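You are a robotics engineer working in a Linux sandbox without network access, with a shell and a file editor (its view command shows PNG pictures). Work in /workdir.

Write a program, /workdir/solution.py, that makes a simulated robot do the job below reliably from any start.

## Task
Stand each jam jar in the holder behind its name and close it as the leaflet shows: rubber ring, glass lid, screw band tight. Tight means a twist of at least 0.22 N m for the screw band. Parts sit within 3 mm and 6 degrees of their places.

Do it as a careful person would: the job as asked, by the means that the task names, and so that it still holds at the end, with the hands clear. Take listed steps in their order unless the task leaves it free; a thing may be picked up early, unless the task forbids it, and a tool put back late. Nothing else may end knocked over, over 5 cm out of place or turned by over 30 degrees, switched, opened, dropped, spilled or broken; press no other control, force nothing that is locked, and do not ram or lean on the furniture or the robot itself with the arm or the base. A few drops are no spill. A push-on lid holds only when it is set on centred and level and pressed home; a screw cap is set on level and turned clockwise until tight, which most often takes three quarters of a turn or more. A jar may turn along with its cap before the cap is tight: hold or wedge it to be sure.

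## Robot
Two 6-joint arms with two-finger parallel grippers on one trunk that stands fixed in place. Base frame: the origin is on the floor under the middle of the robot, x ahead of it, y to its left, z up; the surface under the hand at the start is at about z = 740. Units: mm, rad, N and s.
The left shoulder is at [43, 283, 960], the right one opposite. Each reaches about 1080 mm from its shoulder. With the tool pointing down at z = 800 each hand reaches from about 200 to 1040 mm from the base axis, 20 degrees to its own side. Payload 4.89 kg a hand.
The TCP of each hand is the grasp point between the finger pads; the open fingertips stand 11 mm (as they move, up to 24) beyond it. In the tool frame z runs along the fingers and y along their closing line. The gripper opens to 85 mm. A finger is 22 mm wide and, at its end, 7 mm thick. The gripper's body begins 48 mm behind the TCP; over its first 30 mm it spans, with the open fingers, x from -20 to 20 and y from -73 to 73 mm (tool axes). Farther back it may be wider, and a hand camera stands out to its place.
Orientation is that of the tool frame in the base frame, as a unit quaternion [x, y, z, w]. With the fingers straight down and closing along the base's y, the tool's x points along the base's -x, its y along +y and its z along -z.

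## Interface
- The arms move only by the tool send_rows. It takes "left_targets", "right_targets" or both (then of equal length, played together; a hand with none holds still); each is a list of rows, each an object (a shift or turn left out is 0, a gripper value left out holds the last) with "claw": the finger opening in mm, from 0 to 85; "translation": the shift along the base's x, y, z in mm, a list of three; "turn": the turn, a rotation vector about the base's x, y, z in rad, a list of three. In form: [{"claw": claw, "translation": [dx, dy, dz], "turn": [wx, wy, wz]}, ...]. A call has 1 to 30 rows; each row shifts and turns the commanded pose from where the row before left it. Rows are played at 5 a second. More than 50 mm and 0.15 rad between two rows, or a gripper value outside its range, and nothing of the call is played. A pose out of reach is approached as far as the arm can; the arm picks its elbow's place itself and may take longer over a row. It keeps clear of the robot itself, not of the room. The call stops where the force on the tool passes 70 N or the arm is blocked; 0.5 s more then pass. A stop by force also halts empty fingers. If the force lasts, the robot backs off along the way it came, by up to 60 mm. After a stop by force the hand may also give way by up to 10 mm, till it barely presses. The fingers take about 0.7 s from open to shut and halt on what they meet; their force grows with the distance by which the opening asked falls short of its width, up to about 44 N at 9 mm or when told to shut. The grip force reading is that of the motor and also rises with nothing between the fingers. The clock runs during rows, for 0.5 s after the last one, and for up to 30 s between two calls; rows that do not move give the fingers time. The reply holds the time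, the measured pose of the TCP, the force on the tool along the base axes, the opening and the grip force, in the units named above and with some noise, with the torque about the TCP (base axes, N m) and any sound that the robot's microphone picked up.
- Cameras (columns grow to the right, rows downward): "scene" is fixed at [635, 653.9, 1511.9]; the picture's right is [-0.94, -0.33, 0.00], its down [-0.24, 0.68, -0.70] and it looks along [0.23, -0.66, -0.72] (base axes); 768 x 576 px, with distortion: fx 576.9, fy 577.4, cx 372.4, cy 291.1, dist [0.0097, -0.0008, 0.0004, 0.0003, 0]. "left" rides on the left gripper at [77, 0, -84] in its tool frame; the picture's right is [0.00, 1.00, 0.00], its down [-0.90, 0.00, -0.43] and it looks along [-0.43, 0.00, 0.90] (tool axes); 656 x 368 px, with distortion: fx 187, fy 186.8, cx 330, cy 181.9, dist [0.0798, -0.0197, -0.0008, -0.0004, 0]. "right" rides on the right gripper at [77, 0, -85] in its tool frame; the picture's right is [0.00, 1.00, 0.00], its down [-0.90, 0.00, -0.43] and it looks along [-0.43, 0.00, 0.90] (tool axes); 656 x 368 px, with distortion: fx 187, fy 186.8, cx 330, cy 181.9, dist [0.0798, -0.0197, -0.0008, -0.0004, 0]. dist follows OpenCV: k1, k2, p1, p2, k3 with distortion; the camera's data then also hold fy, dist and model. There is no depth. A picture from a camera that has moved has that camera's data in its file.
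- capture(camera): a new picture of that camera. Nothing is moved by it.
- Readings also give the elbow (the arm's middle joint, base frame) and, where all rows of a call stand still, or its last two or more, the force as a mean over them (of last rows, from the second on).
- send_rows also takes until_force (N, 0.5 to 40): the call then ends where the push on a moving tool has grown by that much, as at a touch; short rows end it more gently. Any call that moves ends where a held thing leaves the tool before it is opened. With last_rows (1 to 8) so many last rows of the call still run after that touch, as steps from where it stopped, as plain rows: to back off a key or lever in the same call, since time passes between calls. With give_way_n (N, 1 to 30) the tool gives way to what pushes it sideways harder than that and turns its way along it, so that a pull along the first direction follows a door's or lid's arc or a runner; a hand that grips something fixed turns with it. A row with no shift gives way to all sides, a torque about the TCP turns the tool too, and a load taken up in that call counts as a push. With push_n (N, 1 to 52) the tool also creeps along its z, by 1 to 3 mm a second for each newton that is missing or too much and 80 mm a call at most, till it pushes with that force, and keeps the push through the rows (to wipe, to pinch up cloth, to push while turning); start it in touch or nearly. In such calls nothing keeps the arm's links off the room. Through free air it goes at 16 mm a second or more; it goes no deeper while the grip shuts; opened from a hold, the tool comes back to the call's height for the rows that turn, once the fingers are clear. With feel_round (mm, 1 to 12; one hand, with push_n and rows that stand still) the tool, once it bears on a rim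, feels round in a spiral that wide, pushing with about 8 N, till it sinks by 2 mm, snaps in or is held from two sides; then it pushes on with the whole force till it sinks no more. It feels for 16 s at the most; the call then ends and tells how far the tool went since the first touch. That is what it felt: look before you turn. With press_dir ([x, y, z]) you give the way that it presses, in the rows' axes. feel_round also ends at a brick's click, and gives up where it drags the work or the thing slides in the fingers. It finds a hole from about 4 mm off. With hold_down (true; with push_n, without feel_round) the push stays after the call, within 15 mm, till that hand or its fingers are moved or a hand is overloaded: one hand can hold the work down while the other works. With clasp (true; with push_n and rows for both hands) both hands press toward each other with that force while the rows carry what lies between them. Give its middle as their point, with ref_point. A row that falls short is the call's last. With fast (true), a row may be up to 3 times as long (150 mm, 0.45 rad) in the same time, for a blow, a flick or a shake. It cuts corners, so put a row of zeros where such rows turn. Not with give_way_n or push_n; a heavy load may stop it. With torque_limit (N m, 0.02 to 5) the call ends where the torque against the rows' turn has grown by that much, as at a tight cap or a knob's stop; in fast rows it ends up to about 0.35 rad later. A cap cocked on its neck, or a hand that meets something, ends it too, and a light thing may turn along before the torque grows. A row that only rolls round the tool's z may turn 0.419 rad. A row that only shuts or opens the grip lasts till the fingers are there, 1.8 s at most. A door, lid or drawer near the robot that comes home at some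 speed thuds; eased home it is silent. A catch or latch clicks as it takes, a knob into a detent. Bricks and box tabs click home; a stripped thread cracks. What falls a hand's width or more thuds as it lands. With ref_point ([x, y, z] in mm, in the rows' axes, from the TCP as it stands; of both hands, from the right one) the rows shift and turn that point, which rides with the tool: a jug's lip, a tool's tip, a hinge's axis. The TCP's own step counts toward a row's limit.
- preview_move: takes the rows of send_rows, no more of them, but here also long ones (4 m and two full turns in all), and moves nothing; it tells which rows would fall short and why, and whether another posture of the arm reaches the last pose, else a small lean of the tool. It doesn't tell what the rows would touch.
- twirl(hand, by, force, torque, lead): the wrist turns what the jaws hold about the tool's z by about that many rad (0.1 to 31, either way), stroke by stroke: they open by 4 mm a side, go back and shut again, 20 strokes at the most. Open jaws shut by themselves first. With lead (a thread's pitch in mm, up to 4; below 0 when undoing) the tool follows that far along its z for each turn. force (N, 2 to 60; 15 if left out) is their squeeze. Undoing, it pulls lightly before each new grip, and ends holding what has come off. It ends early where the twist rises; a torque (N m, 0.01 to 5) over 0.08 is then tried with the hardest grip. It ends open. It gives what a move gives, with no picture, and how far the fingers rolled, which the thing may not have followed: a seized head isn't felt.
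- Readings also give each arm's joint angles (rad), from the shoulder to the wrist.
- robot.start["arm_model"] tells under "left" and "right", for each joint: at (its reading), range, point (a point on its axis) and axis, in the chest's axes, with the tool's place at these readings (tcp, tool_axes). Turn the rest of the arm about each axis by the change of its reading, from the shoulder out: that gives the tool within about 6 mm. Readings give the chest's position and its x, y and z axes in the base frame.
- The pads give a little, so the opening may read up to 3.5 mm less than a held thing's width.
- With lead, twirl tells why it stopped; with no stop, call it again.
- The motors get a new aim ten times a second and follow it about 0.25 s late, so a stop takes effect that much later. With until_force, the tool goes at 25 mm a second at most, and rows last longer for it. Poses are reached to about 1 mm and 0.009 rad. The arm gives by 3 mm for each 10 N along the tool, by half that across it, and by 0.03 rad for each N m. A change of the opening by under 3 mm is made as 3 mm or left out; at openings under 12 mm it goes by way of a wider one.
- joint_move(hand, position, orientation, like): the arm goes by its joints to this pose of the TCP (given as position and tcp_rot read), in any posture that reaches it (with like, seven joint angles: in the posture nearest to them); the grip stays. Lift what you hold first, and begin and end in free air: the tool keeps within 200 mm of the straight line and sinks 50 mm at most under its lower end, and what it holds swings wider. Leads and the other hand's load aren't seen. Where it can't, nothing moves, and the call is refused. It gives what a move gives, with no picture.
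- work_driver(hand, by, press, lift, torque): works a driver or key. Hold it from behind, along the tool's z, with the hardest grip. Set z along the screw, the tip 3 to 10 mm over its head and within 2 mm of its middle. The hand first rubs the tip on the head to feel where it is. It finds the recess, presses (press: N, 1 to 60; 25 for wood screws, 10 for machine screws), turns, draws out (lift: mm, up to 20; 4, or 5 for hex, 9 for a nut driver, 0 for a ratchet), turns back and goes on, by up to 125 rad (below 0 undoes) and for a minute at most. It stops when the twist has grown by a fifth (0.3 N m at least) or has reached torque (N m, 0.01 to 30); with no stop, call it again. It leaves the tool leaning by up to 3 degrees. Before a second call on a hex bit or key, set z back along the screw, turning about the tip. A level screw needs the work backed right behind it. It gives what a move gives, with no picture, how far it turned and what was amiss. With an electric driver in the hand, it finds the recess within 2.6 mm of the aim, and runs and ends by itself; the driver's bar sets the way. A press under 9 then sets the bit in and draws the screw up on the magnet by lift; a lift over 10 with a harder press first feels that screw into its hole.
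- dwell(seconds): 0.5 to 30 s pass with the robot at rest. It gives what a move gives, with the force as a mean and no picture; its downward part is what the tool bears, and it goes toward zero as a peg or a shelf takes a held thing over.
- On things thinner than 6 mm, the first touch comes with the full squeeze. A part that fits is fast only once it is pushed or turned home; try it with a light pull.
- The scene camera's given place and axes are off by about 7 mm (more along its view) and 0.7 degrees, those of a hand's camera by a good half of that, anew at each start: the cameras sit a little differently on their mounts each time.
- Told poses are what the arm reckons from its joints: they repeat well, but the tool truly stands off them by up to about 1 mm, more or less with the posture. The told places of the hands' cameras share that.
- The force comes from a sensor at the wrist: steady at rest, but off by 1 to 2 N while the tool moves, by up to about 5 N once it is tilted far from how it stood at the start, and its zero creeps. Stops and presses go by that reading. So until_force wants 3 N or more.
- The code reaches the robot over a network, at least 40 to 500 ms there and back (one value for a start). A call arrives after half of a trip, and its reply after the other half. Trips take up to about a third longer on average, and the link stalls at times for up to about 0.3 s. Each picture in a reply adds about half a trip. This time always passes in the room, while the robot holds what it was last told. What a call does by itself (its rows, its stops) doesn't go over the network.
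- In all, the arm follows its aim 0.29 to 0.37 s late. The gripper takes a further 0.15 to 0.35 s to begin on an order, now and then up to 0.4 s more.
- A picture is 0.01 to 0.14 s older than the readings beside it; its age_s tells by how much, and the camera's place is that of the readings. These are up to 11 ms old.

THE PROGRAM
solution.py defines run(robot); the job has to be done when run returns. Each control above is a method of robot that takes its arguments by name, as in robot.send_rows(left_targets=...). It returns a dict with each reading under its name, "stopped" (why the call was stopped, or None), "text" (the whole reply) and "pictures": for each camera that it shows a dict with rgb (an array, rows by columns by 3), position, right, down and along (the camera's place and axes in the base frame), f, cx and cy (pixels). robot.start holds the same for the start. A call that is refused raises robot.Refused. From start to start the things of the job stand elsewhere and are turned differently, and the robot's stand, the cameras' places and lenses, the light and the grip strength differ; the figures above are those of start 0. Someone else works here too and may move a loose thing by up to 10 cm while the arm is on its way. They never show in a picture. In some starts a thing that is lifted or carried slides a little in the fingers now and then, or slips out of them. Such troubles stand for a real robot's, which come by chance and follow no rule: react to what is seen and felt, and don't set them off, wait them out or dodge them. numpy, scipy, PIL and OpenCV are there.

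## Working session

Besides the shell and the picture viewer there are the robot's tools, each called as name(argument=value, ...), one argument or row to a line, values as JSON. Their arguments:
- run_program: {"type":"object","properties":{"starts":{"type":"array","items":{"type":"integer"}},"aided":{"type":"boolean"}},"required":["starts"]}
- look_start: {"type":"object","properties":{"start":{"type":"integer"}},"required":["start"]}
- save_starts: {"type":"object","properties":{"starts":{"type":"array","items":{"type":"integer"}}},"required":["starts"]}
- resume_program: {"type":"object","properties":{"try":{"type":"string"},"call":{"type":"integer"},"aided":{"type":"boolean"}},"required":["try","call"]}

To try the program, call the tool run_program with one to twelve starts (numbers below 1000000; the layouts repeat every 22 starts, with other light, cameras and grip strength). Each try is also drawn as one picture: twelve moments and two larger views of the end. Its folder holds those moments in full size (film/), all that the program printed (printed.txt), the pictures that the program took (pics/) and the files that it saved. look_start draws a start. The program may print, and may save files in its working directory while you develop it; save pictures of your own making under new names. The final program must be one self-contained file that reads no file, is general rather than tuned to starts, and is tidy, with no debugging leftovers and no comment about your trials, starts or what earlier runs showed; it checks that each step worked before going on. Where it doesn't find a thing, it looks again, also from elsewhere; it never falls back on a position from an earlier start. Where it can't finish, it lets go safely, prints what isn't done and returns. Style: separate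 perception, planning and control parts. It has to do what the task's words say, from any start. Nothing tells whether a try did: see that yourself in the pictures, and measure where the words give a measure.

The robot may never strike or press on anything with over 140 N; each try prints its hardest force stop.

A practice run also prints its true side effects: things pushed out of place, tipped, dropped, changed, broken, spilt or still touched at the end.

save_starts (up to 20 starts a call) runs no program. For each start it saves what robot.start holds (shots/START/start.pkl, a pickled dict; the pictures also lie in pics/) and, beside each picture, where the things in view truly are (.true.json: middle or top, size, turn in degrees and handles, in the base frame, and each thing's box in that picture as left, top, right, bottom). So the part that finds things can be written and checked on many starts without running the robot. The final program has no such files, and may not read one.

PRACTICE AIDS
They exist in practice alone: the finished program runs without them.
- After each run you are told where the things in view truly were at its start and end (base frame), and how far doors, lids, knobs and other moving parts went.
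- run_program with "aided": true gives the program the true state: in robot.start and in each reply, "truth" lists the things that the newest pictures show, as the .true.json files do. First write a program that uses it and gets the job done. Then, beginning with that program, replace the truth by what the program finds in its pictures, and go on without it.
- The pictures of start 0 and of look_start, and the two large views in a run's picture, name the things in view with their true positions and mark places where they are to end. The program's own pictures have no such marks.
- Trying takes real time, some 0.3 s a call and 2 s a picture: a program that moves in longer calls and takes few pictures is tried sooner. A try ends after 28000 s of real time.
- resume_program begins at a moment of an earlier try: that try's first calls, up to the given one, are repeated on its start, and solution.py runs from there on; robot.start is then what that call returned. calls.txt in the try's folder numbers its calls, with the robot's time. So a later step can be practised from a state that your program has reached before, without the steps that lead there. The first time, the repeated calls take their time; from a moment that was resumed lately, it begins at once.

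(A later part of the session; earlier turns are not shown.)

run_program(
  starts=[422,423,424,425,426,427,428,429,430,431,432,433],
)

```text
start 422: the program ran to its end; ended at 1218 s after 724 calls; force stops 0; side effects: none; picture: runs/045_start422/film.png
truly, at the start (base frame, mm): marble jar holder middle [899.0, -5.0, 755.0], turned -79.0 degrees; strawberry jam jar middle [939.0, 226.0, 783.0], turned -168.0 degrees; apricot jam jar middle [927.0, 160.0, 783.0], turned -94.0 degrees; plum jam jar middle [943.0, 399.0, 783.0], turned -94.0 degrees; gooseberry jam jar middle [937.0, 319.0, 783.0], turned -94.0 degrees; rubber ring middle [861.0, 405.0, 762.0], turned -94.0 degrees; rubber ring middle [856.0, 325.0, 762.0], turned -94.0 degrees; rubber ring middle [850.0, 245.0, 762.0], turned -94.0 degrees; rubber ring middle [845.0, 165.0, 762.0], turned -94.0 degrees; glass lid middle [832.0, -174.0, 753.0], turned -83.0 degrees; glass lid middle [841.0, -254.0, 753.0], turned -83.0 degrees; glass lid middle [850.0, -333.0, 753.0], turned -83.0 degrees; glass lid middle [859.0, -413.0, 753.0], turned -83.0 degrees; screw band middle [913.0, -165.0, 762.0], turned -173.0 degrees; screw band middle [923.0, -244.0, 762.0], turned -173.0 degrees; screw band middle [932.0, -324.0, 762.0], turned -173.0 degrees
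truly, at the end (base frame, mm): marble jar holder middle [891.0, 10.0, 755.0], turned -78.0 degrees; strawberry jam jar middle [930.0, 62.0, 783.0], turned -77.0 degrees; apricot jam jar middle [948.0, -19.0, 783.0], turned -78.0 degrees; plum jam jar middle [852.0, 44.0, 783.0], turned -78.0 degrees; gooseberry jam jar middle [870.0, -37.0, 783.0], turned -76.0 degrees; glass lid middle [948.0, -19.0, 817.0], turned -71.0 degrees; glass lid middle [930.0, 61.0, 817.0], turned -89.0 degrees; glass lid middle [852.0, 44.0, 817.0], turned -69.0 degrees; glass lid middle [871.0, -36.0, 817.0], turned -70.0 degrees; screw band middle [948.0, -19.0, 815.0], turned 114.0 degrees; screw band middle [870.0, -37.0, 815.0], turned 124.0 degrees; screw band middle [852.0, 44.0, 815.0], turned 114.0 degrees; screw band middle [930.0, 62.0, 815.0], turned 115.0 degrees; jam lid board middle [893.0, -288.0, 746.0], turned -83.0 degrees; jam jar board middle [901.0, 282.0, 751.0], turned -94.0 degrees
Setback: a jar slipped out of the fingers.
Setback: a ring had shifted on its jar.
All four jars stand closed in their pockets.

start 423: the program ran to its end; ended at 1220 s after 683 calls; force stops 0; side effects: none; picture: runs/045_start423/film.png
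truly, at the start (base frame, mm): marble jar holder middle [933.0, -1.0, 755.0], turned -92.0 degrees; strawberry jam jar middle [907.0, 232.0, 783.0], turned -107.0 degrees; apricot jam jar middle [877.0, 140.0, 783.0], turned -110.0 degrees; plum jam jar middle [954.0, 385.0, 783.0], turned -107.0 degrees; gooseberry jam jar middle [931.0, 309.0, 783.0], turned -107.0 degrees; rubber ring middle [876.0, 409.0, 762.0], turned -107.0 degrees; rubber ring middle [852.0, 333.0, 762.0], turned -107.0 degrees; rubber ring middle [829.0, 256.0, 762.0], turned -107.0 degrees; rubber ring middle [805.0, 180.0, 762.0], turned -107.0 degrees; glass lid middle [833.0, -151.0, 753.0], turned -95.0 degrees; glass lid middle [826.0, -231.0, 753.0], turned -95.0 degrees; glass lid middle [818.0, -310.0, 753.0], turned -95.0 degrees; glass lid middle [811.0, -390.0, 753.0], turned -95.0 degrees; screw band middle [915.0, -159.0, 762.0], turned 175.0 degrees; screw band middle [907.0, -238.0, 762.0], turned 175.0 degrees; screw band middle [900.0, -318.0, 762.0], turned 175.0 degrees
truly, at the end (base frame, mm): marble jar holder middle [926.0, 3.0, 755.0], turned -92.0 degrees; strawberry jam jar middle [978.0, 42.0, 783.0], turned -91.0 degrees; apricot jam jar middle [974.0, -41.0, 783.0], turned -92.0 degrees; plum jam jar middle [898.0, 45.0, 783.0], turned -91.0 degrees; gooseberry jam jar middle [894.0, -37.0, 783.0], turned -92.0 degrees; glass lid middle [974.0, -41.0, 817.0], turned -102.0 degrees; glass lid middle [978.0, 41.0, 817.0], turned -101.0 degrees; glass lid middle [894.0, -37.0, 817.0], turned -98.0 degrees; glass lid middle [897.0, 45.0, 817.0], turned -98.0 degrees; screw band middle [974.0, -41.0, 815.0], turned 94.0 degrees; screw band middle [894.0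, -37.0, 815.0], turned 94.0 degrees; screw band middle [898.0, 45.0, 815.0], turned 96.0 degrees; screw band middle [978.0, 42.0, 815.0], turned 94.0 degrees; jam lid board middle [870.0, -275.0, 746.0], turned -95.0 degrees; jam jar board middle [887.0, 280.0, 751.0], turned -107.0 degrees
All four jars stand closed in their pockets.

start 424: the program ran to its end; ended at 1131 s after 651 calls; force stops 0; side effects: none; picture: runs/045_start424/film.png
truly, at the start (base frame, mm): marble jar holder middle [910.0, -7.0, 755.0], turned -100.0 degrees; strawberry jam jar middle [907.0, 243.0, 783.0], turned -89.0 degrees; apricot jam jar middle [909.0, 163.0, 783.0], turned -89.0 degrees; plum jam jar middle [904.0, 403.0, 783.0], turned -89.0 degrees; gooseberry jam jar middle [906.0, 323.0, 783.0], turned -89.0 degrees; rubber ring middle [822.0, 402.0, 762.0], turned -89.0 degrees; rubber ring middle [824.0, 322.0, 762.0], turned -89.0 degrees; rubber ring middle [825.0, 242.0, 762.0], turned -89.0 degrees; rubber ring middle [827.0, 162.0, 762.0], turned -89.0 degrees; glass lid middle [810.0, -179.0, 753.0], turned -81.0 degrees; glass lid middle [823.0, -258.0, 753.0], turned -81.0 degrees; glass lid middle [836.0, -337.0, 753.0], turned -81.0 degrees; glass lid middle [850.0, -416.0, 753.0], turned -81.0 degrees; screw band middle [891.0, -166.0, 762.0], turned -171.0 degrees; screw band middle [904.0, -245.0, 762.0], turned -171.0 degrees; screw band middle [917.0, -324.0, 762.0], turned -171.0 degrees
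truly, at the end (base frame, mm): marble jar holder middle [904.0, -14.0, 755.0], turned -100.0 degrees; strawberry jam jar middle [960.0, 17.0, 783.0], turned -99.0 degrees; apricot jam jar middle [945.0, -64.0, 783.0], turned -100.0 degrees; plum jam jar middle [882.0, 31.0, 783.0], turned -99.0 degrees; gooseberry jam jar middle [867.0, -49.0, 783.0], turned -101.0 degrees; glass lid middle [960.0, 18.0, 817.0], turned -90.0 degrees; glass lid middle [945.0, -64.0, 817.0], turned -90.0 degrees; glass lid middle [881.0, 32.0, 817.0], turned -89.0 degrees; glass lid middle [867.0, -49.0, 817.0], turned -93.0 degrees; screw band middle [945.0, -64.0, 815.0], turned 113.0 degrees; screw band middle [882.0, 31.0, 815.0], turned 117.0 degrees; screw band middle [867.0, -49.0, 815.0], turned 116.0 degrees; screw band middle [960.0, 17.0, 815.0], turned 117.0 degrees; jam jar board middle [873.0, 283.0, 751.0], turned -89.0 degrees; jam lid board middle [877.0, -290.0, 746.0], turned -81.0 degrees
All four jars stand closed in their pockets.

start 425: the program ran to its end; ended at 1088 s after 645 calls; force stops 0; side effects: none; picture: runs/045_start425/film.png
truly, at the start (base frame, mm): marble jar holder middle [880.0, -18.0, 755.0], turned -96.0 degrees; strawberry jam jar middle [909.0, 225.0, 783.0], turned -91.0 degrees; apricot jam jar middle [909.0, 145.0, 783.0], turned -91.0 degrees; plum jam jar middle [911.0, 385.0, 783.0], turned -91.0 degrees; gooseberry jam jar middle [910.0, 305.0, 783.0], turned -91.0 degrees; rubber ring middle [829.0, 385.0, 762.0], turned -91.0 degrees; rubber ring middle [828.0, 305.0, 762.0], turned -91.0 degrees; rubber ring middle [827.0, 225.0, 762.0], turned -91.0 degrees; rubber ring middle [827.0,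 145.0, 762.0], turned -91.0 degrees; glass lid middle [857.0, -165.0, 753.0], turned -90.0 degrees; glass lid middle [857.0, -245.0, 753.0], turned -90.0 degrees; glass lid middle [857.0, -325.0, 753.0], turned -90.0 degrees; glass lid middle [857.0, -405.0, 753.0], turned -90.0 degrees; screw band middle [939.0, -165.0, 762.0], turned 180.0 degrees; screw band middle [939.0, -245.0, 762.0], turned 180.0 degrees; screw band middle [939.0, -325.0, 762.0], turned 180.0 degrees
truly, at the end (base frame, mm): marble jar holder middle [874.0, -20.0, 755.0], turned -95.0 degrees; strawberry jam jar middle [927.0, 17.0, 783.0], turned -95.0 degrees; apricot jam jar middle [919.0, -66.0, 783.0], turned -96.0 degrees; plum jam jar middle [847.0, 24.0, 783.0], turned -95.0 degrees; gooseberry jam jar middle [840.0, -58.0, 783.0], turned -97.0 degrees; glass lid middle [927.0, 17.0, 817.0], turned -97.0 degrees; glass lid middle [920.0, -65.0, 817.0], turned -96.0 degrees; glass lid middle [847.0, 24.0, 817.0], turned -94.0 degrees; glass lid middle [840.0, -57.0, 817.0], turned -96.0 degrees; screw band middle [919.0, -66.0, 815.0], turned 109.0 degrees; screw band middle [840.0, -58.0, 815.0], turned 109.0 degrees; screw band middle [847.0, 24.0, 815.0], turned 110.0 degrees; screw band middle [927.0, 17.0, 815.0], turned 107.0 degrees; jam jar board middle [876.0, 265.0, 751.0], turned -91.0 degrees; jam lid board middle [905.0, -285.0, 746.0], turned -90.0 degrees
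All four jars stand closed in their pockets.

start 426: the program ran to its end; ended at 1191 s after 646 calls; force stops 0; side effects: none; picture: runs/045_start426/film.png
truly, at the start (base frame, mm): marble jar holder middle [918.0, 62.0, 755.0], turned -100.0 degrees; strawberry jam jar middle [953.0, 311.0, 783.0], turned 175.0 degrees; apricot jam jar middle [939.0, 215.0, 783.0], turned -90.0 degrees; plum jam jar middle [936.0, 447.0, 783.0], turned -125.0 degrees; gooseberry jam jar middle [939.0, 375.0, 783.0], turned -90.0 degrees; rubber ring middle [857.0, 455.0, 762.0], turned -90.0 degrees; rubber ring middle [857.0, 375.0, 762.0], turned -90.0 degrees; rubber ring middle [857.0, 295.0, 762.0], turned -90.0 degrees; rubber ring middle [857.0, 215.0, 762.0], turned -90.0 degrees; glass lid middle [846.0, -97.0, 753.0], turned -86.0 degrees; glass lid middle [851.0, -176.0, 753.0], turned -86.0 degrees; glass lid middle [857.0, -256.0, 753.0], turned -86.0 degrees; glass lid middle [862.0, -336.0, 753.0], turned -86.0 degrees; screw band middle [928.0, -91.0, 762.0], turned -176.0 degrees; screw band middle [933.0, -171.0, 762.0], turned -176.0 degrees; screw band middle [938.0, -251.0, 762.0], turned -176.0 degrees
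truly, at the end (base frame, mm): marble jar holder middle [906.0, 47.0, 755.0], turned -100.0 degrees; strawberry jam jar middle [962.0, 78.0, 783.0], turned -100.0 degrees; apricot jam jar middle [947.0, -3.0, 783.0], turned -100.0 degrees; plum jam jar middle [883.0, 92.0, 783.0], turned -100.0 degrees; gooseberry jam jar middle [869.0, 12.0, 783.0], turned -99.0 degrees; glass lid middle [947.0, -3.0, 817.0], turned -96.0 degrees; glass lid middle [883.0, 92.0, 817.0], turned -92.0 degrees; glass lid middle [962.0, 78.0, 817.0], turned -94.0 degrees; glass lid middle [868.0, 12.0, 817.0], turned -93.0 degrees; screw band middle [962.0, 78.0, 815.0], turned 117.0 degrees; screw band middle [947.0, -3.0, 815.0], turned 110.0 degrees; screw band middle [883.0, 92.0, 815.0], turned 110.0 degrees; screw band middle [869.0, 12.0, 815.0], turned 112.0 degrees; jam jar board middle [905.0, 335.0, 751.0], turned -90.0 degrees; jam lid board middle [902.0, -216.0, 746.0], turned -86.0 degrees
All four jars stand closed in their pockets.

start 427: the program ran to its end; ended at 1104 s after 645 calls; force stops 0; side effects: none; picture: runs/045_start427/film.png
truly, at the start (base frame, mm): marble jar holder middle [914.0, 17.0, 755.0], turned -96.0 degrees; strawberry jam jar middle [939.0, 245.0, 783.0], turned -90.0 degrees; apricot jam jar middle [939.0, 165.0, 783.0], turned -90.0 degrees; plum jam jar middle [939.0, 405.0, 783.0], turned -90.0 degrees; gooseberry jam jar middle [939.0, 325.0, 783.0], turned -90.0 degrees; rubber ring middle [857.0, 405.0, 762.0], turned -90.0 degrees; rubber ring middle [857.0, 325.0, 762.0], turned -90.0 degrees; rubber ring middle [857.0, 245.0, 762.0], turned -90.0 degrees; rubber ring middle [857.0, 165.0,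 762.0], turned -90.0 degrees; glass lid middle [822.0, -157.0, 753.0], turned -89.0 degrees; glass lid middle [823.0, -237.0, 753.0], turned -89.0 degrees; glass lid middle [824.0, -317.0, 753.0], turned -89.0 degrees; glass lid middle [824.0, -397.0, 753.0], turned -89.0 degrees; screw band middle [904.0, -156.0, 762.0], turned -179.0 degrees; screw band middle [905.0, -236.0, 762.0], turned -179.0 degrees; screw band middle [906.0, -316.0, 762.0], turned -179.0 degrees
truly, at the end (base frame, mm): marble jar holder middle [909.0, 8.0, 755.0], turned -97.0 degrees; strawberry jam jar middle [963.0, 42.0, 783.0], turned -96.0 degrees; apricot jam jar middle [952.0, -40.0, 783.0], turned -97.0 degrees; plum jam jar middle [884.0, 52.0, 783.0], turned -95.0 degrees; gooseberry jam jar middle [873.0, -30.0, 783.0], turned -96.0 degrees; glass lid middle [883.0, 52.0, 817.0], turned -95.0 degrees; glass lid middle [963.0, 42.0, 817.0], turned -93.0 degrees; glass lid middle [873.0, -29.0, 817.0], turned -93.0 degrees; glass lid middle [953.0, -40.0, 817.0], turned -97.0 degrees; screw band middle [952.0, -40.0, 815.0], turned 107.0 degrees; screw band middle [884.0, 52.0, 815.0], turned 106.0 degrees; screw band middle [873.0, -30.0, 815.0], turned 108.0 degrees; screw band middle [963.0, 42.0, 815.0], turned 110.0 degrees; jam lid board middle [871.0, -276.0, 746.0], turned -89.0 degrees; jam jar board middle [905.0, 285.0, 751.0], turned -90.0 degrees
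Setback: a screw band cannot be taken where it was seen.
All four jars stand closed in their pockets.

start 428: the program ran to its end; ended at 1131 s after 692 calls; force stops 0; side effects: none; picture: runs/045_start428/film.png
truly, at the start (base frame, mm): marble jar holder middle [916.0, -22.0, 755.0], turned -91.0 degrees; strawberry jam jar middle [925.0, 231.0, 783.0], turned -81.0 degrees; apricot jam jar middle [923.0, 149.0, 783.0], turned 3.0 degrees; plum jam jar middle [901.0, 389.0, 783.0], turned -81.0 degrees; gooseberry jam jar middle [913.0, 310.0, 783.0], turned -81.0 degrees; rubber ring middle [819.0, 377.0, 762.0], turned -81.0 degrees; rubber ring middle [832.0, 298.0, 762.0], turned -81.0 degrees; rubber ring middle [844.0, 218.0, 762.0], turned -81.0 degrees; rubber ring middle [856.0, 139.0, 762.0], turned -81.0 degrees; glass lid middle [857.0, -165.0, 753.0], turned -90.0 degrees; glass lid middle [857.0, -245.0, 753.0], turned -90.0 degrees; glass lid middle [857.0, -325.0, 753.0], turned -90.0 degrees; glass lid middle [857.0, -405.0, 753.0], turned -90.0 degrees; screw band middle [939.0, -165.0, 762.0], turned 180.0 degrees; screw band middle [939.0, -245.0, 762.0], turned 180.0 degrees; screw band middle [939.0, -325.0, 762.0], turned 180.0 degrees
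truly, at the end (base frame, mm): marble jar holder middle [908.0, -11.0, 755.0], turned -90.0 degrees; strawberry jam jar middle [958.0, 29.0, 783.0], turned -89.0 degrees; apricot jam jar middle [957.0, -54.0, 783.0], turned 90.0 degrees; plum jam jar middle [878.0, 30.0, 783.0], turned -88.0 degrees; gooseberry jam jar middle [877.0, -52.0, 783.0], turned -89.0 degrees; glass lid middle [958.0, 29.0, 817.0], turned -91.0 degrees; glass lid middle [957.0, -54.0, 817.0], turned -91.0 degrees; glass lid middle [878.0, 30.0, 817.0], turned -93.0 degrees; glass lid middle [877.0, -52.0, 817.0], turned -90.0 degrees; screw band middle [957.0, -54.0, 815.0], turned 107.0 degrees; screw band middle [877.0, -52.0, 815.0], turned 109.0 degrees; screw band middle [878.0, 30.0, 815.0], turned 108.0 degrees; screw band middle [958.0, 29.0, 815.0], turned 107.0 degrees; jam jar board middle [885.0, 265.0, 751.0], turned -81.0 degrees; jam lid board middle [905.0, -285.0, 746.0], turned -90.0 degrees
All four jars stand closed in their pockets.

start 429: the program ran to its end; ended at 1115 s after 647 calls; force stops 0; side effects: none; picture: runs/045_start429/film.png
truly, at the start (base frame, mm): marble jar holder middle [902.0, -6.0, 755.0], turned -88.0 degrees; strawberry jam jar middle [903.0, 239.0, 783.0], turned -96.0 degrees; apricot jam jar middle [895.0, 159.0, 783.0], turned -96.0 degrees; plum jam jar middle [938.0, 387.0, 783.0], turned -110.0 degrees; gooseberry jam jar middle [912.0, 318.0, 783.0], turned -96.0 degrees; rubber ring middle [839.0, 407.0, 762.0], turned -96.0 degrees; rubber ring middle [830.0, 327.0, 762.0], turned -96.0 degrees; rubber ring middle [822.0, 247.0, 762.0], turned -96.0 degrees; rubber ring middle [813.0, 168.0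, 762.0], turned -96.0 degrees; glass lid middle [857.0, -165.0, 753.0], turned -90.0 degrees; glass lid middle [857.0, -245.0, 753.0], turned -90.0 degrees; glass lid middle [857.0, -325.0, 753.0], turned -90.0 degrees; glass lid middle [857.0, -405.0, 753.0], turned -90.0 degrees; screw band middle [939.0, -165.0, 762.0], turned 180.0 degrees; screw band middle [939.0, -245.0, 762.0], turned 180.0 degrees; screw band middle [939.0, -325.0, 762.0], turned 180.0 degrees
truly, at the end (base frame, mm): marble jar holder middle [897.0, -1.0, 755.0], turned -87.0 degrees; strawberry jam jar middle [944.0, 42.0, 783.0], turned -87.0 degrees; apricot jam jar middle [948.0, -41.0, 783.0], turned -87.0 degrees; plum jam jar middle [865.0, 38.0, 783.0], turned -85.0 degrees; gooseberry jam jar middle [868.0, -43.0, 783.0], turned -88.0 degrees; glass lid middle [948.0, -40.0, 817.0], turned -86.0 degrees; glass lid middle [944.0, 42.0, 817.0], turned -87.0 degrees; glass lid middle [865.0, 39.0, 817.0], turned -85.0 degrees; glass lid middle [869.0, -43.0, 817.0], turned -88.0 degrees; screw band middle [948.0, -41.0, 815.0], turned 89.0 degrees; screw band middle [868.0, -43.0, 815.0], turned 95.0 degrees; screw band middle [865.0, 38.0, 815.0], turned 109.0 degrees; screw band middle [944.0, 42.0, 815.0], turned -146.0 degrees; jam jar board middle [874.0, 282.0, 751.0], turned -96.0 degrees; jam lid board middle [905.0, -285.0, 746.0], turned -90.0 degrees
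Setback: the fingers missed the holder's pockets.
All four jars stand closed in their pockets.

start 430: the program ran to its end; ended at 1355 s after 674 calls; force stops 0; side effects: none; picture: runs/045_start430/film.png
truly, at the start (base frame, mm): marble jar holder middle [892.0, -10.0, 755.0], turned -79.0 degrees; strawberry jam jar middle [914.0, 239.0, 783.0], turned -91.0 degrees; apricot jam jar middle [912.0, 159.0, 783.0], turned -91.0 degrees; plum jam jar middle [925.0, 410.0, 783.0], turned 1.0 degrees; gooseberry jam jar middle [916.0, 319.0, 783.0], turned -91.0 degrees; rubber ring middle [835.0, 400.0, 762.0], turned -91.0 degrees; rubber ring middle [834.0, 320.0, 762.0], turned -91.0 degrees; rubber ring middle [832.0, 240.0, 762.0], turned -91.0 degrees; rubber ring middle [830.0, 160.0, 762.0], turned -91.0 degrees; glass lid middle [814.0, -166.0, 753.0], turned -89.0 degrees; glass lid middle [816.0, -246.0, 753.0], turned -89.0 degrees; glass lid middle [819.0, -326.0, 753.0], turned -89.0 degrees; glass lid middle [821.0, -406.0, 753.0], turned -89.0 degrees; screw band middle [896.0, -164.0, 762.0], turned -179.0 degrees; screw band middle [898.0, -244.0, 762.0], turned -179.0 degrees; screw band middle [901.0, -324.0, 762.0], turned -179.0 degrees
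truly, at the end (base frame, mm): marble jar holder middle [883.0, 12.0, 755.0], turned -78.0 degrees; strawberry jam jar middle [922.0, 63.0, 783.0], turned -78.0 degrees; apricot jam jar middle [939.0, -18.0, 783.0], turned -78.0 degrees; plum jam jar middle [844.0, 46.0, 783.0], turned 102.0 degrees; gooseberry jam jar middle [861.0, -35.0, 783.0], turned -79.0 degrees; glass lid middle [923.0, 63.0, 817.0], turned -79.0 degrees; glass lid middle [844.0, 46.0, 817.0], turned -73.0 degrees; glass lid middle [862.0, -35.0, 817.0], turned -78.0 degrees; glass lid middle [939.0, -18.0, 817.0], turned -75.0 degrees; screw band middle [939.0, -18.0, 815.0], turned 108.0 degrees; screw band middle [861.0, -35.0, 815.0], turned 109.0 degrees; screw band middle [844.0, 46.0, 815.0], turned 111.0 degrees; screw band middle [922.0, 63.0, 815.0], turned 110.0 degrees; jam lid board middle [865.0, -285.0, 746.0], turned -89.0 degrees; jam jar board middle [881.0, 279.0, 751.0], turned -91.0 degrees
All four jars stand closed in their pockets.

start 431: the program ran to its end; ended at 1313 s after 650 calls; force stops 0; side effects: none; picture: runs/045_start431/film.png
truly, at the start (base frame, mm): marble jar holder middle [909.0, -4.0, 755.0], turned -74.0 degrees; strawberry jam jar middle [930.0, 242.0, 783.0], turned -94.0 degrees; apricot jam jar middle [925.0, 163.0, 783.0], turned -94.0 degrees; plum jam jar middle [955.0, 391.0, 783.0], turned 70.0 degrees; gooseberry jam jar middle [935.0, 322.0, 783.0], turned -94.0 degrees; rubber ring middle [858.0, 407.0, 762.0], turned -94.0 degrees; rubber ring middle [853.0, 327.0, 762.0], turned -94.0 degrees; rubber ring middle [848.0, 248.0, 762.0], turned -94.0 degrees; rubber ring middle [843.0, 168.0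, 762.0], turned -94.0 degrees; glass lid middle [857.0, -165.0, 753.0], turned -90.0 degrees; glass lid middle [857.0, -245.0, 753.0], turned -90.0 degrees; glass lid middle [857.0, -325.0, 753.0], turned -90.0 degrees; glass lid middle [857.0, -405.0, 753.0], turned -90.0 degrees; screw band middle [939.0, -165.0, 762.0], turned 180.0 degrees; screw band middle [939.0, -245.0, 762.0], turned 180.0 degrees; screw band middle [939.0, -325.0, 762.0], turned 180.0 degrees
truly, at the end (base frame, mm): marble jar holder middle [898.0, 19.0, 755.0], turned -73.0 degrees; strawberry jam jar middle [933.0, 73.0, 783.0], turned -71.0 degrees; apricot jam jar middle [957.0, -6.0, 783.0], turned -73.0 degrees; plum jam jar middle [857.0, 50.0, 783.0], turned 109.0 degrees; gooseberry jam jar middle [880.0, -29.0, 783.0], turned -72.0 degrees; glass lid middle [933.0, 74.0, 817.0], turned -70.0 degrees; glass lid middle [957.0, -6.0, 817.0], turned -71.0 degrees; glass lid middle [856.0, 49.0, 817.0], turned -72.0 degrees; glass lid middle [880.0, -29.0, 817.0], turned -72.0 degrees; screw band middle [957.0, -6.0, 815.0], turned 106.0 degrees; screw band middle [880.0, -29.0, 815.0], turned 109.0 degrees; screw band middle [857.0, 50.0, 815.0], turned 108.0 degrees; screw band middle [933.0, 73.0, 815.0], turned 111.0 degrees; jam jar board middle [899.0, 285.0, 751.0], turned -93.0 degrees; jam lid board middle [905.0, -285.0, 746.0], turned -90.0 degrees
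All four jars stand closed in their pockets.

start 432: the program ran to its end; ended at 1149 s after 638 calls; force stops 0; side effects: none; picture: runs/045_start432/film.png
truly, at the start (base frame, mm): marble jar holder middle [929.0, 7.0, 755.0], turned -93.0 degrees; strawberry jam jar middle [903.0, 224.0, 783.0], turned -5.0 degrees; apricot jam jar middle [917.0, 144.0, 783.0], turned 157.0 degrees; plum jam jar middle [893.0, 419.0, 783.0], turned -122.0 degrees; gooseberry jam jar middle [912.0, 322.0, 783.0], turned -84.0 degrees; rubber ring middle [822.0, 393.0, 762.0], turned -84.0 degrees; rubber ring middle [830.0, 313.0, 762.0], turned -84.0 degrees; rubber ring middle [839.0, 234.0, 762.0], turned -84.0 degrees; rubber ring middle [848.0, 154.0, 762.0], turned -84.0 degrees; glass lid middle [821.0, -177.0, 753.0], turned -80.0 degrees; glass lid middle [835.0, -256.0, 753.0], turned -80.0 degrees; glass lid middle [848.0, -335.0, 753.0], turned -80.0 degrees; glass lid middle [861.0, -414.0, 753.0], turned -80.0 degrees; screw band middle [902.0, -164.0, 762.0], turned -170.0 degrees; screw band middle [915.0, -242.0, 762.0], turned -170.0 degrees; screw band middle [929.0, -321.0, 762.0], turned -170.0 degrees
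truly, at the end (base frame, mm): marble jar holder middle [925.0, 1.0, 755.0], turned -93.0 degrees; strawberry jam jar middle [977.0, 39.0, 783.0], turned 88.0 degrees; apricot jam jar middle [972.0, -43.0, 783.0], turned -94.0 degrees; plum jam jar middle [897.0, 44.0, 783.0], turned -93.0 degrees; gooseberry jam jar middle [892.0, -38.0, 783.0], turned -95.0 degrees; glass lid middle [977.0, 39.0, 817.0], turned -83.0 degrees; glass lid middle [972.0, -42.0, 817.0], turned -84.0 degrees; glass lid middle [893.0, -38.0, 817.0], turned -84.0 degrees; glass lid middle [897.0, 44.0, 817.0], turned -82.0 degrees; screw band middle [972.0, -43.0, 815.0], turned 117.0 degrees; screw band middle [892.0, -38.0, 815.0], turned 115.0 degrees; screw band middle [897.0, 44.0, 815.0], turned 116.0 degrees; screw band middle [977.0, 39.0, 815.0], turned 95.0 degrees; jam jar board middle [882.0, 279.0, 751.0], turned -84.0 degrees; jam lid board middle [889.0, -288.0, 746.0], turned -80.0 degrees
Setback: a screw band cannot be taken where it was seen.
All four jars stand closed in their pockets.

start 433: the program ran to its end; ended at 1191 s after 629 calls; force stops 0; side effects: none; picture: runs/045_start433/film.png
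truly, at the start (base frame, mm): marble jar holder middle [871.0, -4.0, 755.0], turned -92.0 degrees; strawberry jam jar middle [917.0, 233.0, 783.0], turned -95.0 degrees; apricot jam jar middle [911.0, 153.0, 783.0], turned -95.0 degrees; plum jam jar middle [943.0, 385.0, 783.0], turned -148.0 degrees; gooseberry jam jar middle [923.0, 313.0, 783.0], turned -95.0 degrees; rubber ring middle [848.0, 399.0, 762.0], turned -95.0 degrees; rubber ring middle [842.0, 319.0, 762.0], turned -95.0 degrees; rubber ring middle [835.0, 240.0, 762.0], turned -95.0 degrees; rubber ring middle [829.0, 160.0, 762.0], turned -95.0 degrees; glass lid middle [831.0, -148.0, 753.0], turned -91.0 degrees; glass lid middle [830.0, -228.0, 753.0], turned -91.0 degrees; glass lid middle [829.0, -308.0, 753.0], turned -91.0 degrees; glass lid middle [828.0, -388.0, 753.0], turned -91.0 degrees; screw band middle [913.0, -149.0, 762.0], turned 179.0 degrees; screw band middle [912.0, -229.0, 762.0], turned 179.0 degrees; screw band middle [911.0, -309.0, 762.0], turned 179.0 degrees
truly, at the end (base frame, mm): marble jar holder middle [871.0, -3.0, 755.0], turned -92.0 degrees; strawberry jam jar middle [922.0, 37.0, 783.0], turned -90.0 degrees; apricot jam jar middle [919.0, -46.0, 783.0], turned -92.0 degrees; plum jam jar middle [842.0, 39.0, 783.0], turned -90.0 degrees; gooseberry jam jar middle [839.0, -43.0, 783.0], turned -93.0 degrees; glass lid middle [921.0, 36.0, 817.0], turned -91.0 degrees; glass lid middle [918.0, -46.0, 817.0], turned -89.0 degrees; glass lid middle [839.0, -43.0, 817.0], turned -93.0 degrees; glass lid middle [841.0, 40.0, 817.0], turned -91.0 degrees; screw band middle [839.0, -43.0, 815.0], turned 107.0 degrees; screw band middle [842.0, 39.0,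 815.0], turned 112.0 degrees; screw band middle [919.0, -46.0, 815.0], turned 139.0 degrees; screw band middle [922.0, 37.0, 815.0], turned 111.0 degrees; jam lid board middle [877.0, -268.0, 746.0], turned -91.0 degrees; jam jar board middle [886.0, 276.0, 751.0], turned -95.0 degrees
All four jars stand closed in their pockets.
```

```bash
cd /workdir; cmp solution.py runs/045_start433/solution.py && cmp solution.py runs/044_start410/solution.py && echo "same file as tested"; grep -nE "^import|^from" solution.py; grep -nciE "truth|pickle|open\(|debug|TODO|trial" solution.py; grep -h Setback runs/04[45]_*/printed.txt | cut -c1-100 | sort | uniq -c; grep -l Setback runs/04[45]_*/printed.txt | wc -l
python3 -c "
import cv2,glob,numpy as np
ims=[]
for d in sorted(glob.glob('runs/04[45]_*')):
    f=sorted(x for x in glob.glob(d+'/film/*.png'))
    i=cv2.imread(d+'/film.png')[400:600,986:1253]; i=cv2.resize(i,(320,240),interpolation=cv2.INTER_CUBIC)
    cv2.putText(i,d[-3:],(4,232),0,0.6,(0,255,255),2); ims.append(i)
cv2.imwrite('v/ends.png',np.vstack([np.hstack(ims[k:k+6]) for k in range(0,24,6)]))"
```

```text
same file as tested
7:import itertools
8:import math
9:from collections import Counter
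10:from dataclasses import dataclass, replace
11:from functools import cached_property
13:import cv2
14:import numpy as np
15:from scipy import ndimage
16:from scipy.optimize import least_squares, linear_sum_assignment
17:from scipy.spatial.transform import Rotation
0
      1 Setback: a jar cannot be taken where it was seen.
      2 Setback: a jar slipped out of the fingers.
      1 Setback: a ring had shifted on its jar.
      2 Setback: a screw band cannot be taken where it was seen.
      2 Setback: the fingers missed the holder's pockets.
      1 Setback: the left hand did not arrive (stopped in row 5 (left hand): the held thing left the tool; t
      1 Setback: the pocket for strawberry now holds jar, rubber ring, glass lid.
      1 Setback: the right camera's pictures of the holder do not agree.
      1 Setback: the right hand did not arrive (stopped in row 5 (right hand): the held thing left the tool;
8
```

View /workdir/v/ends.png

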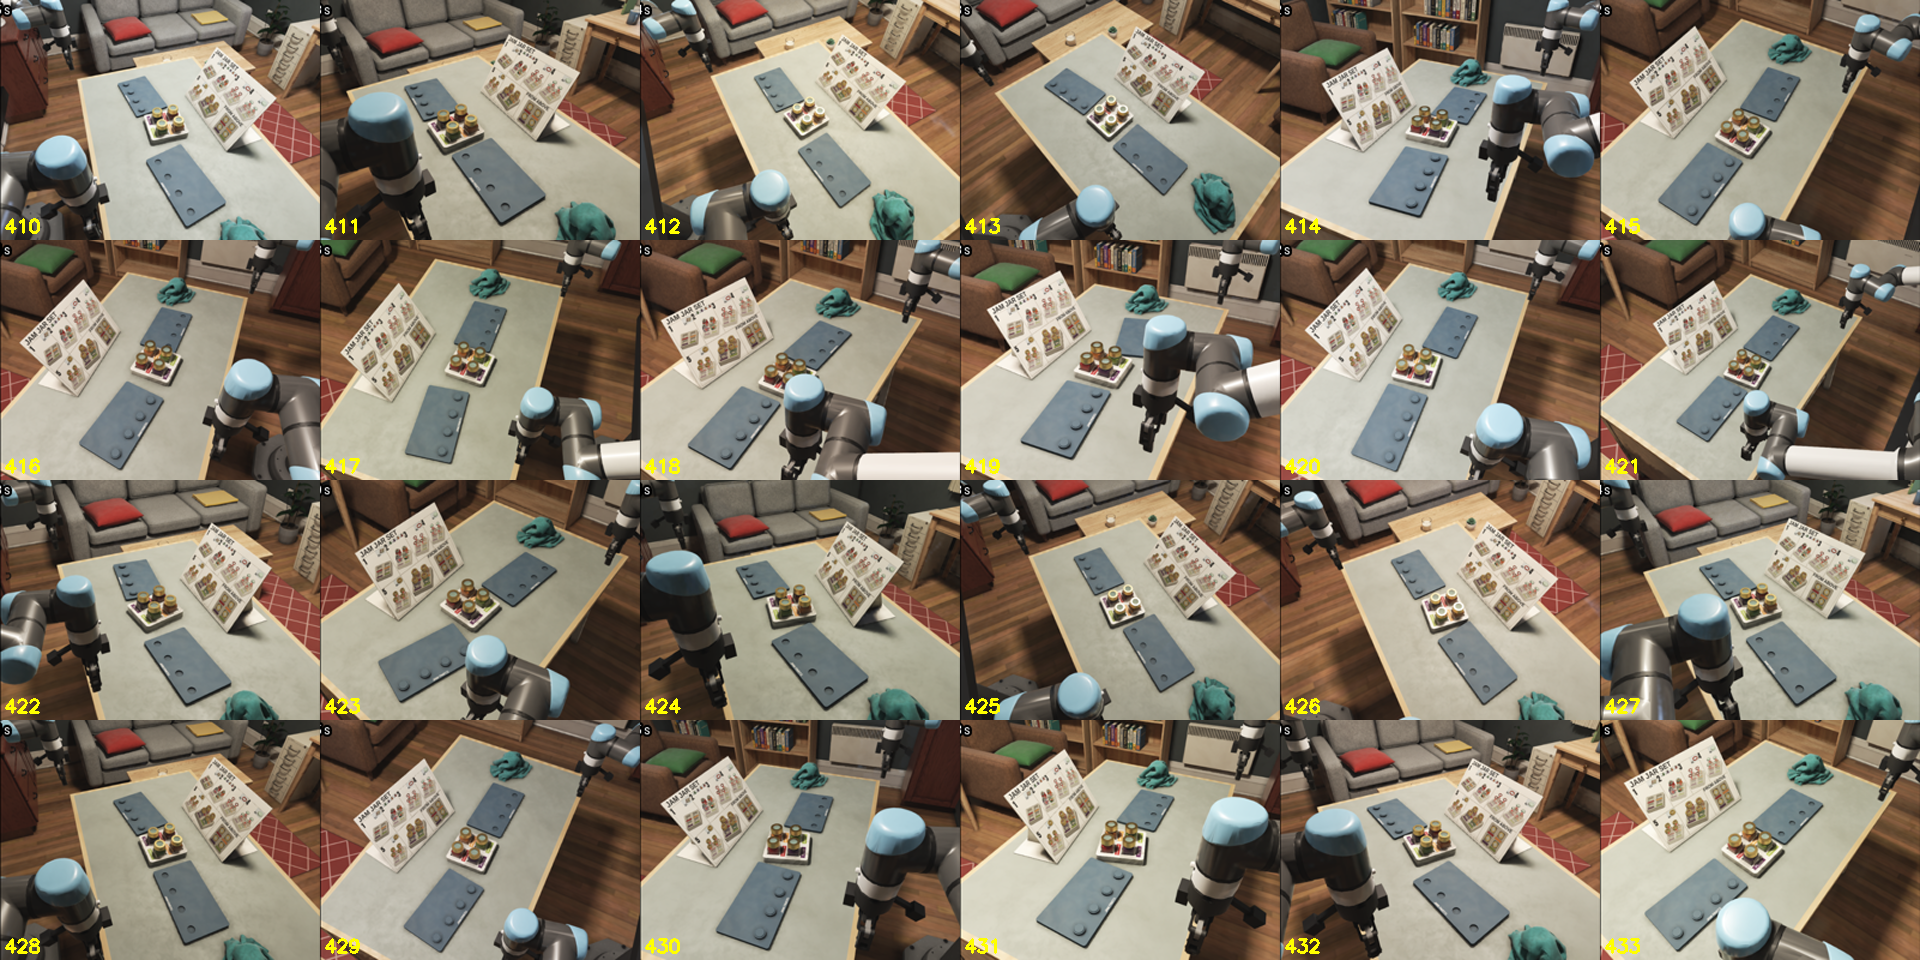

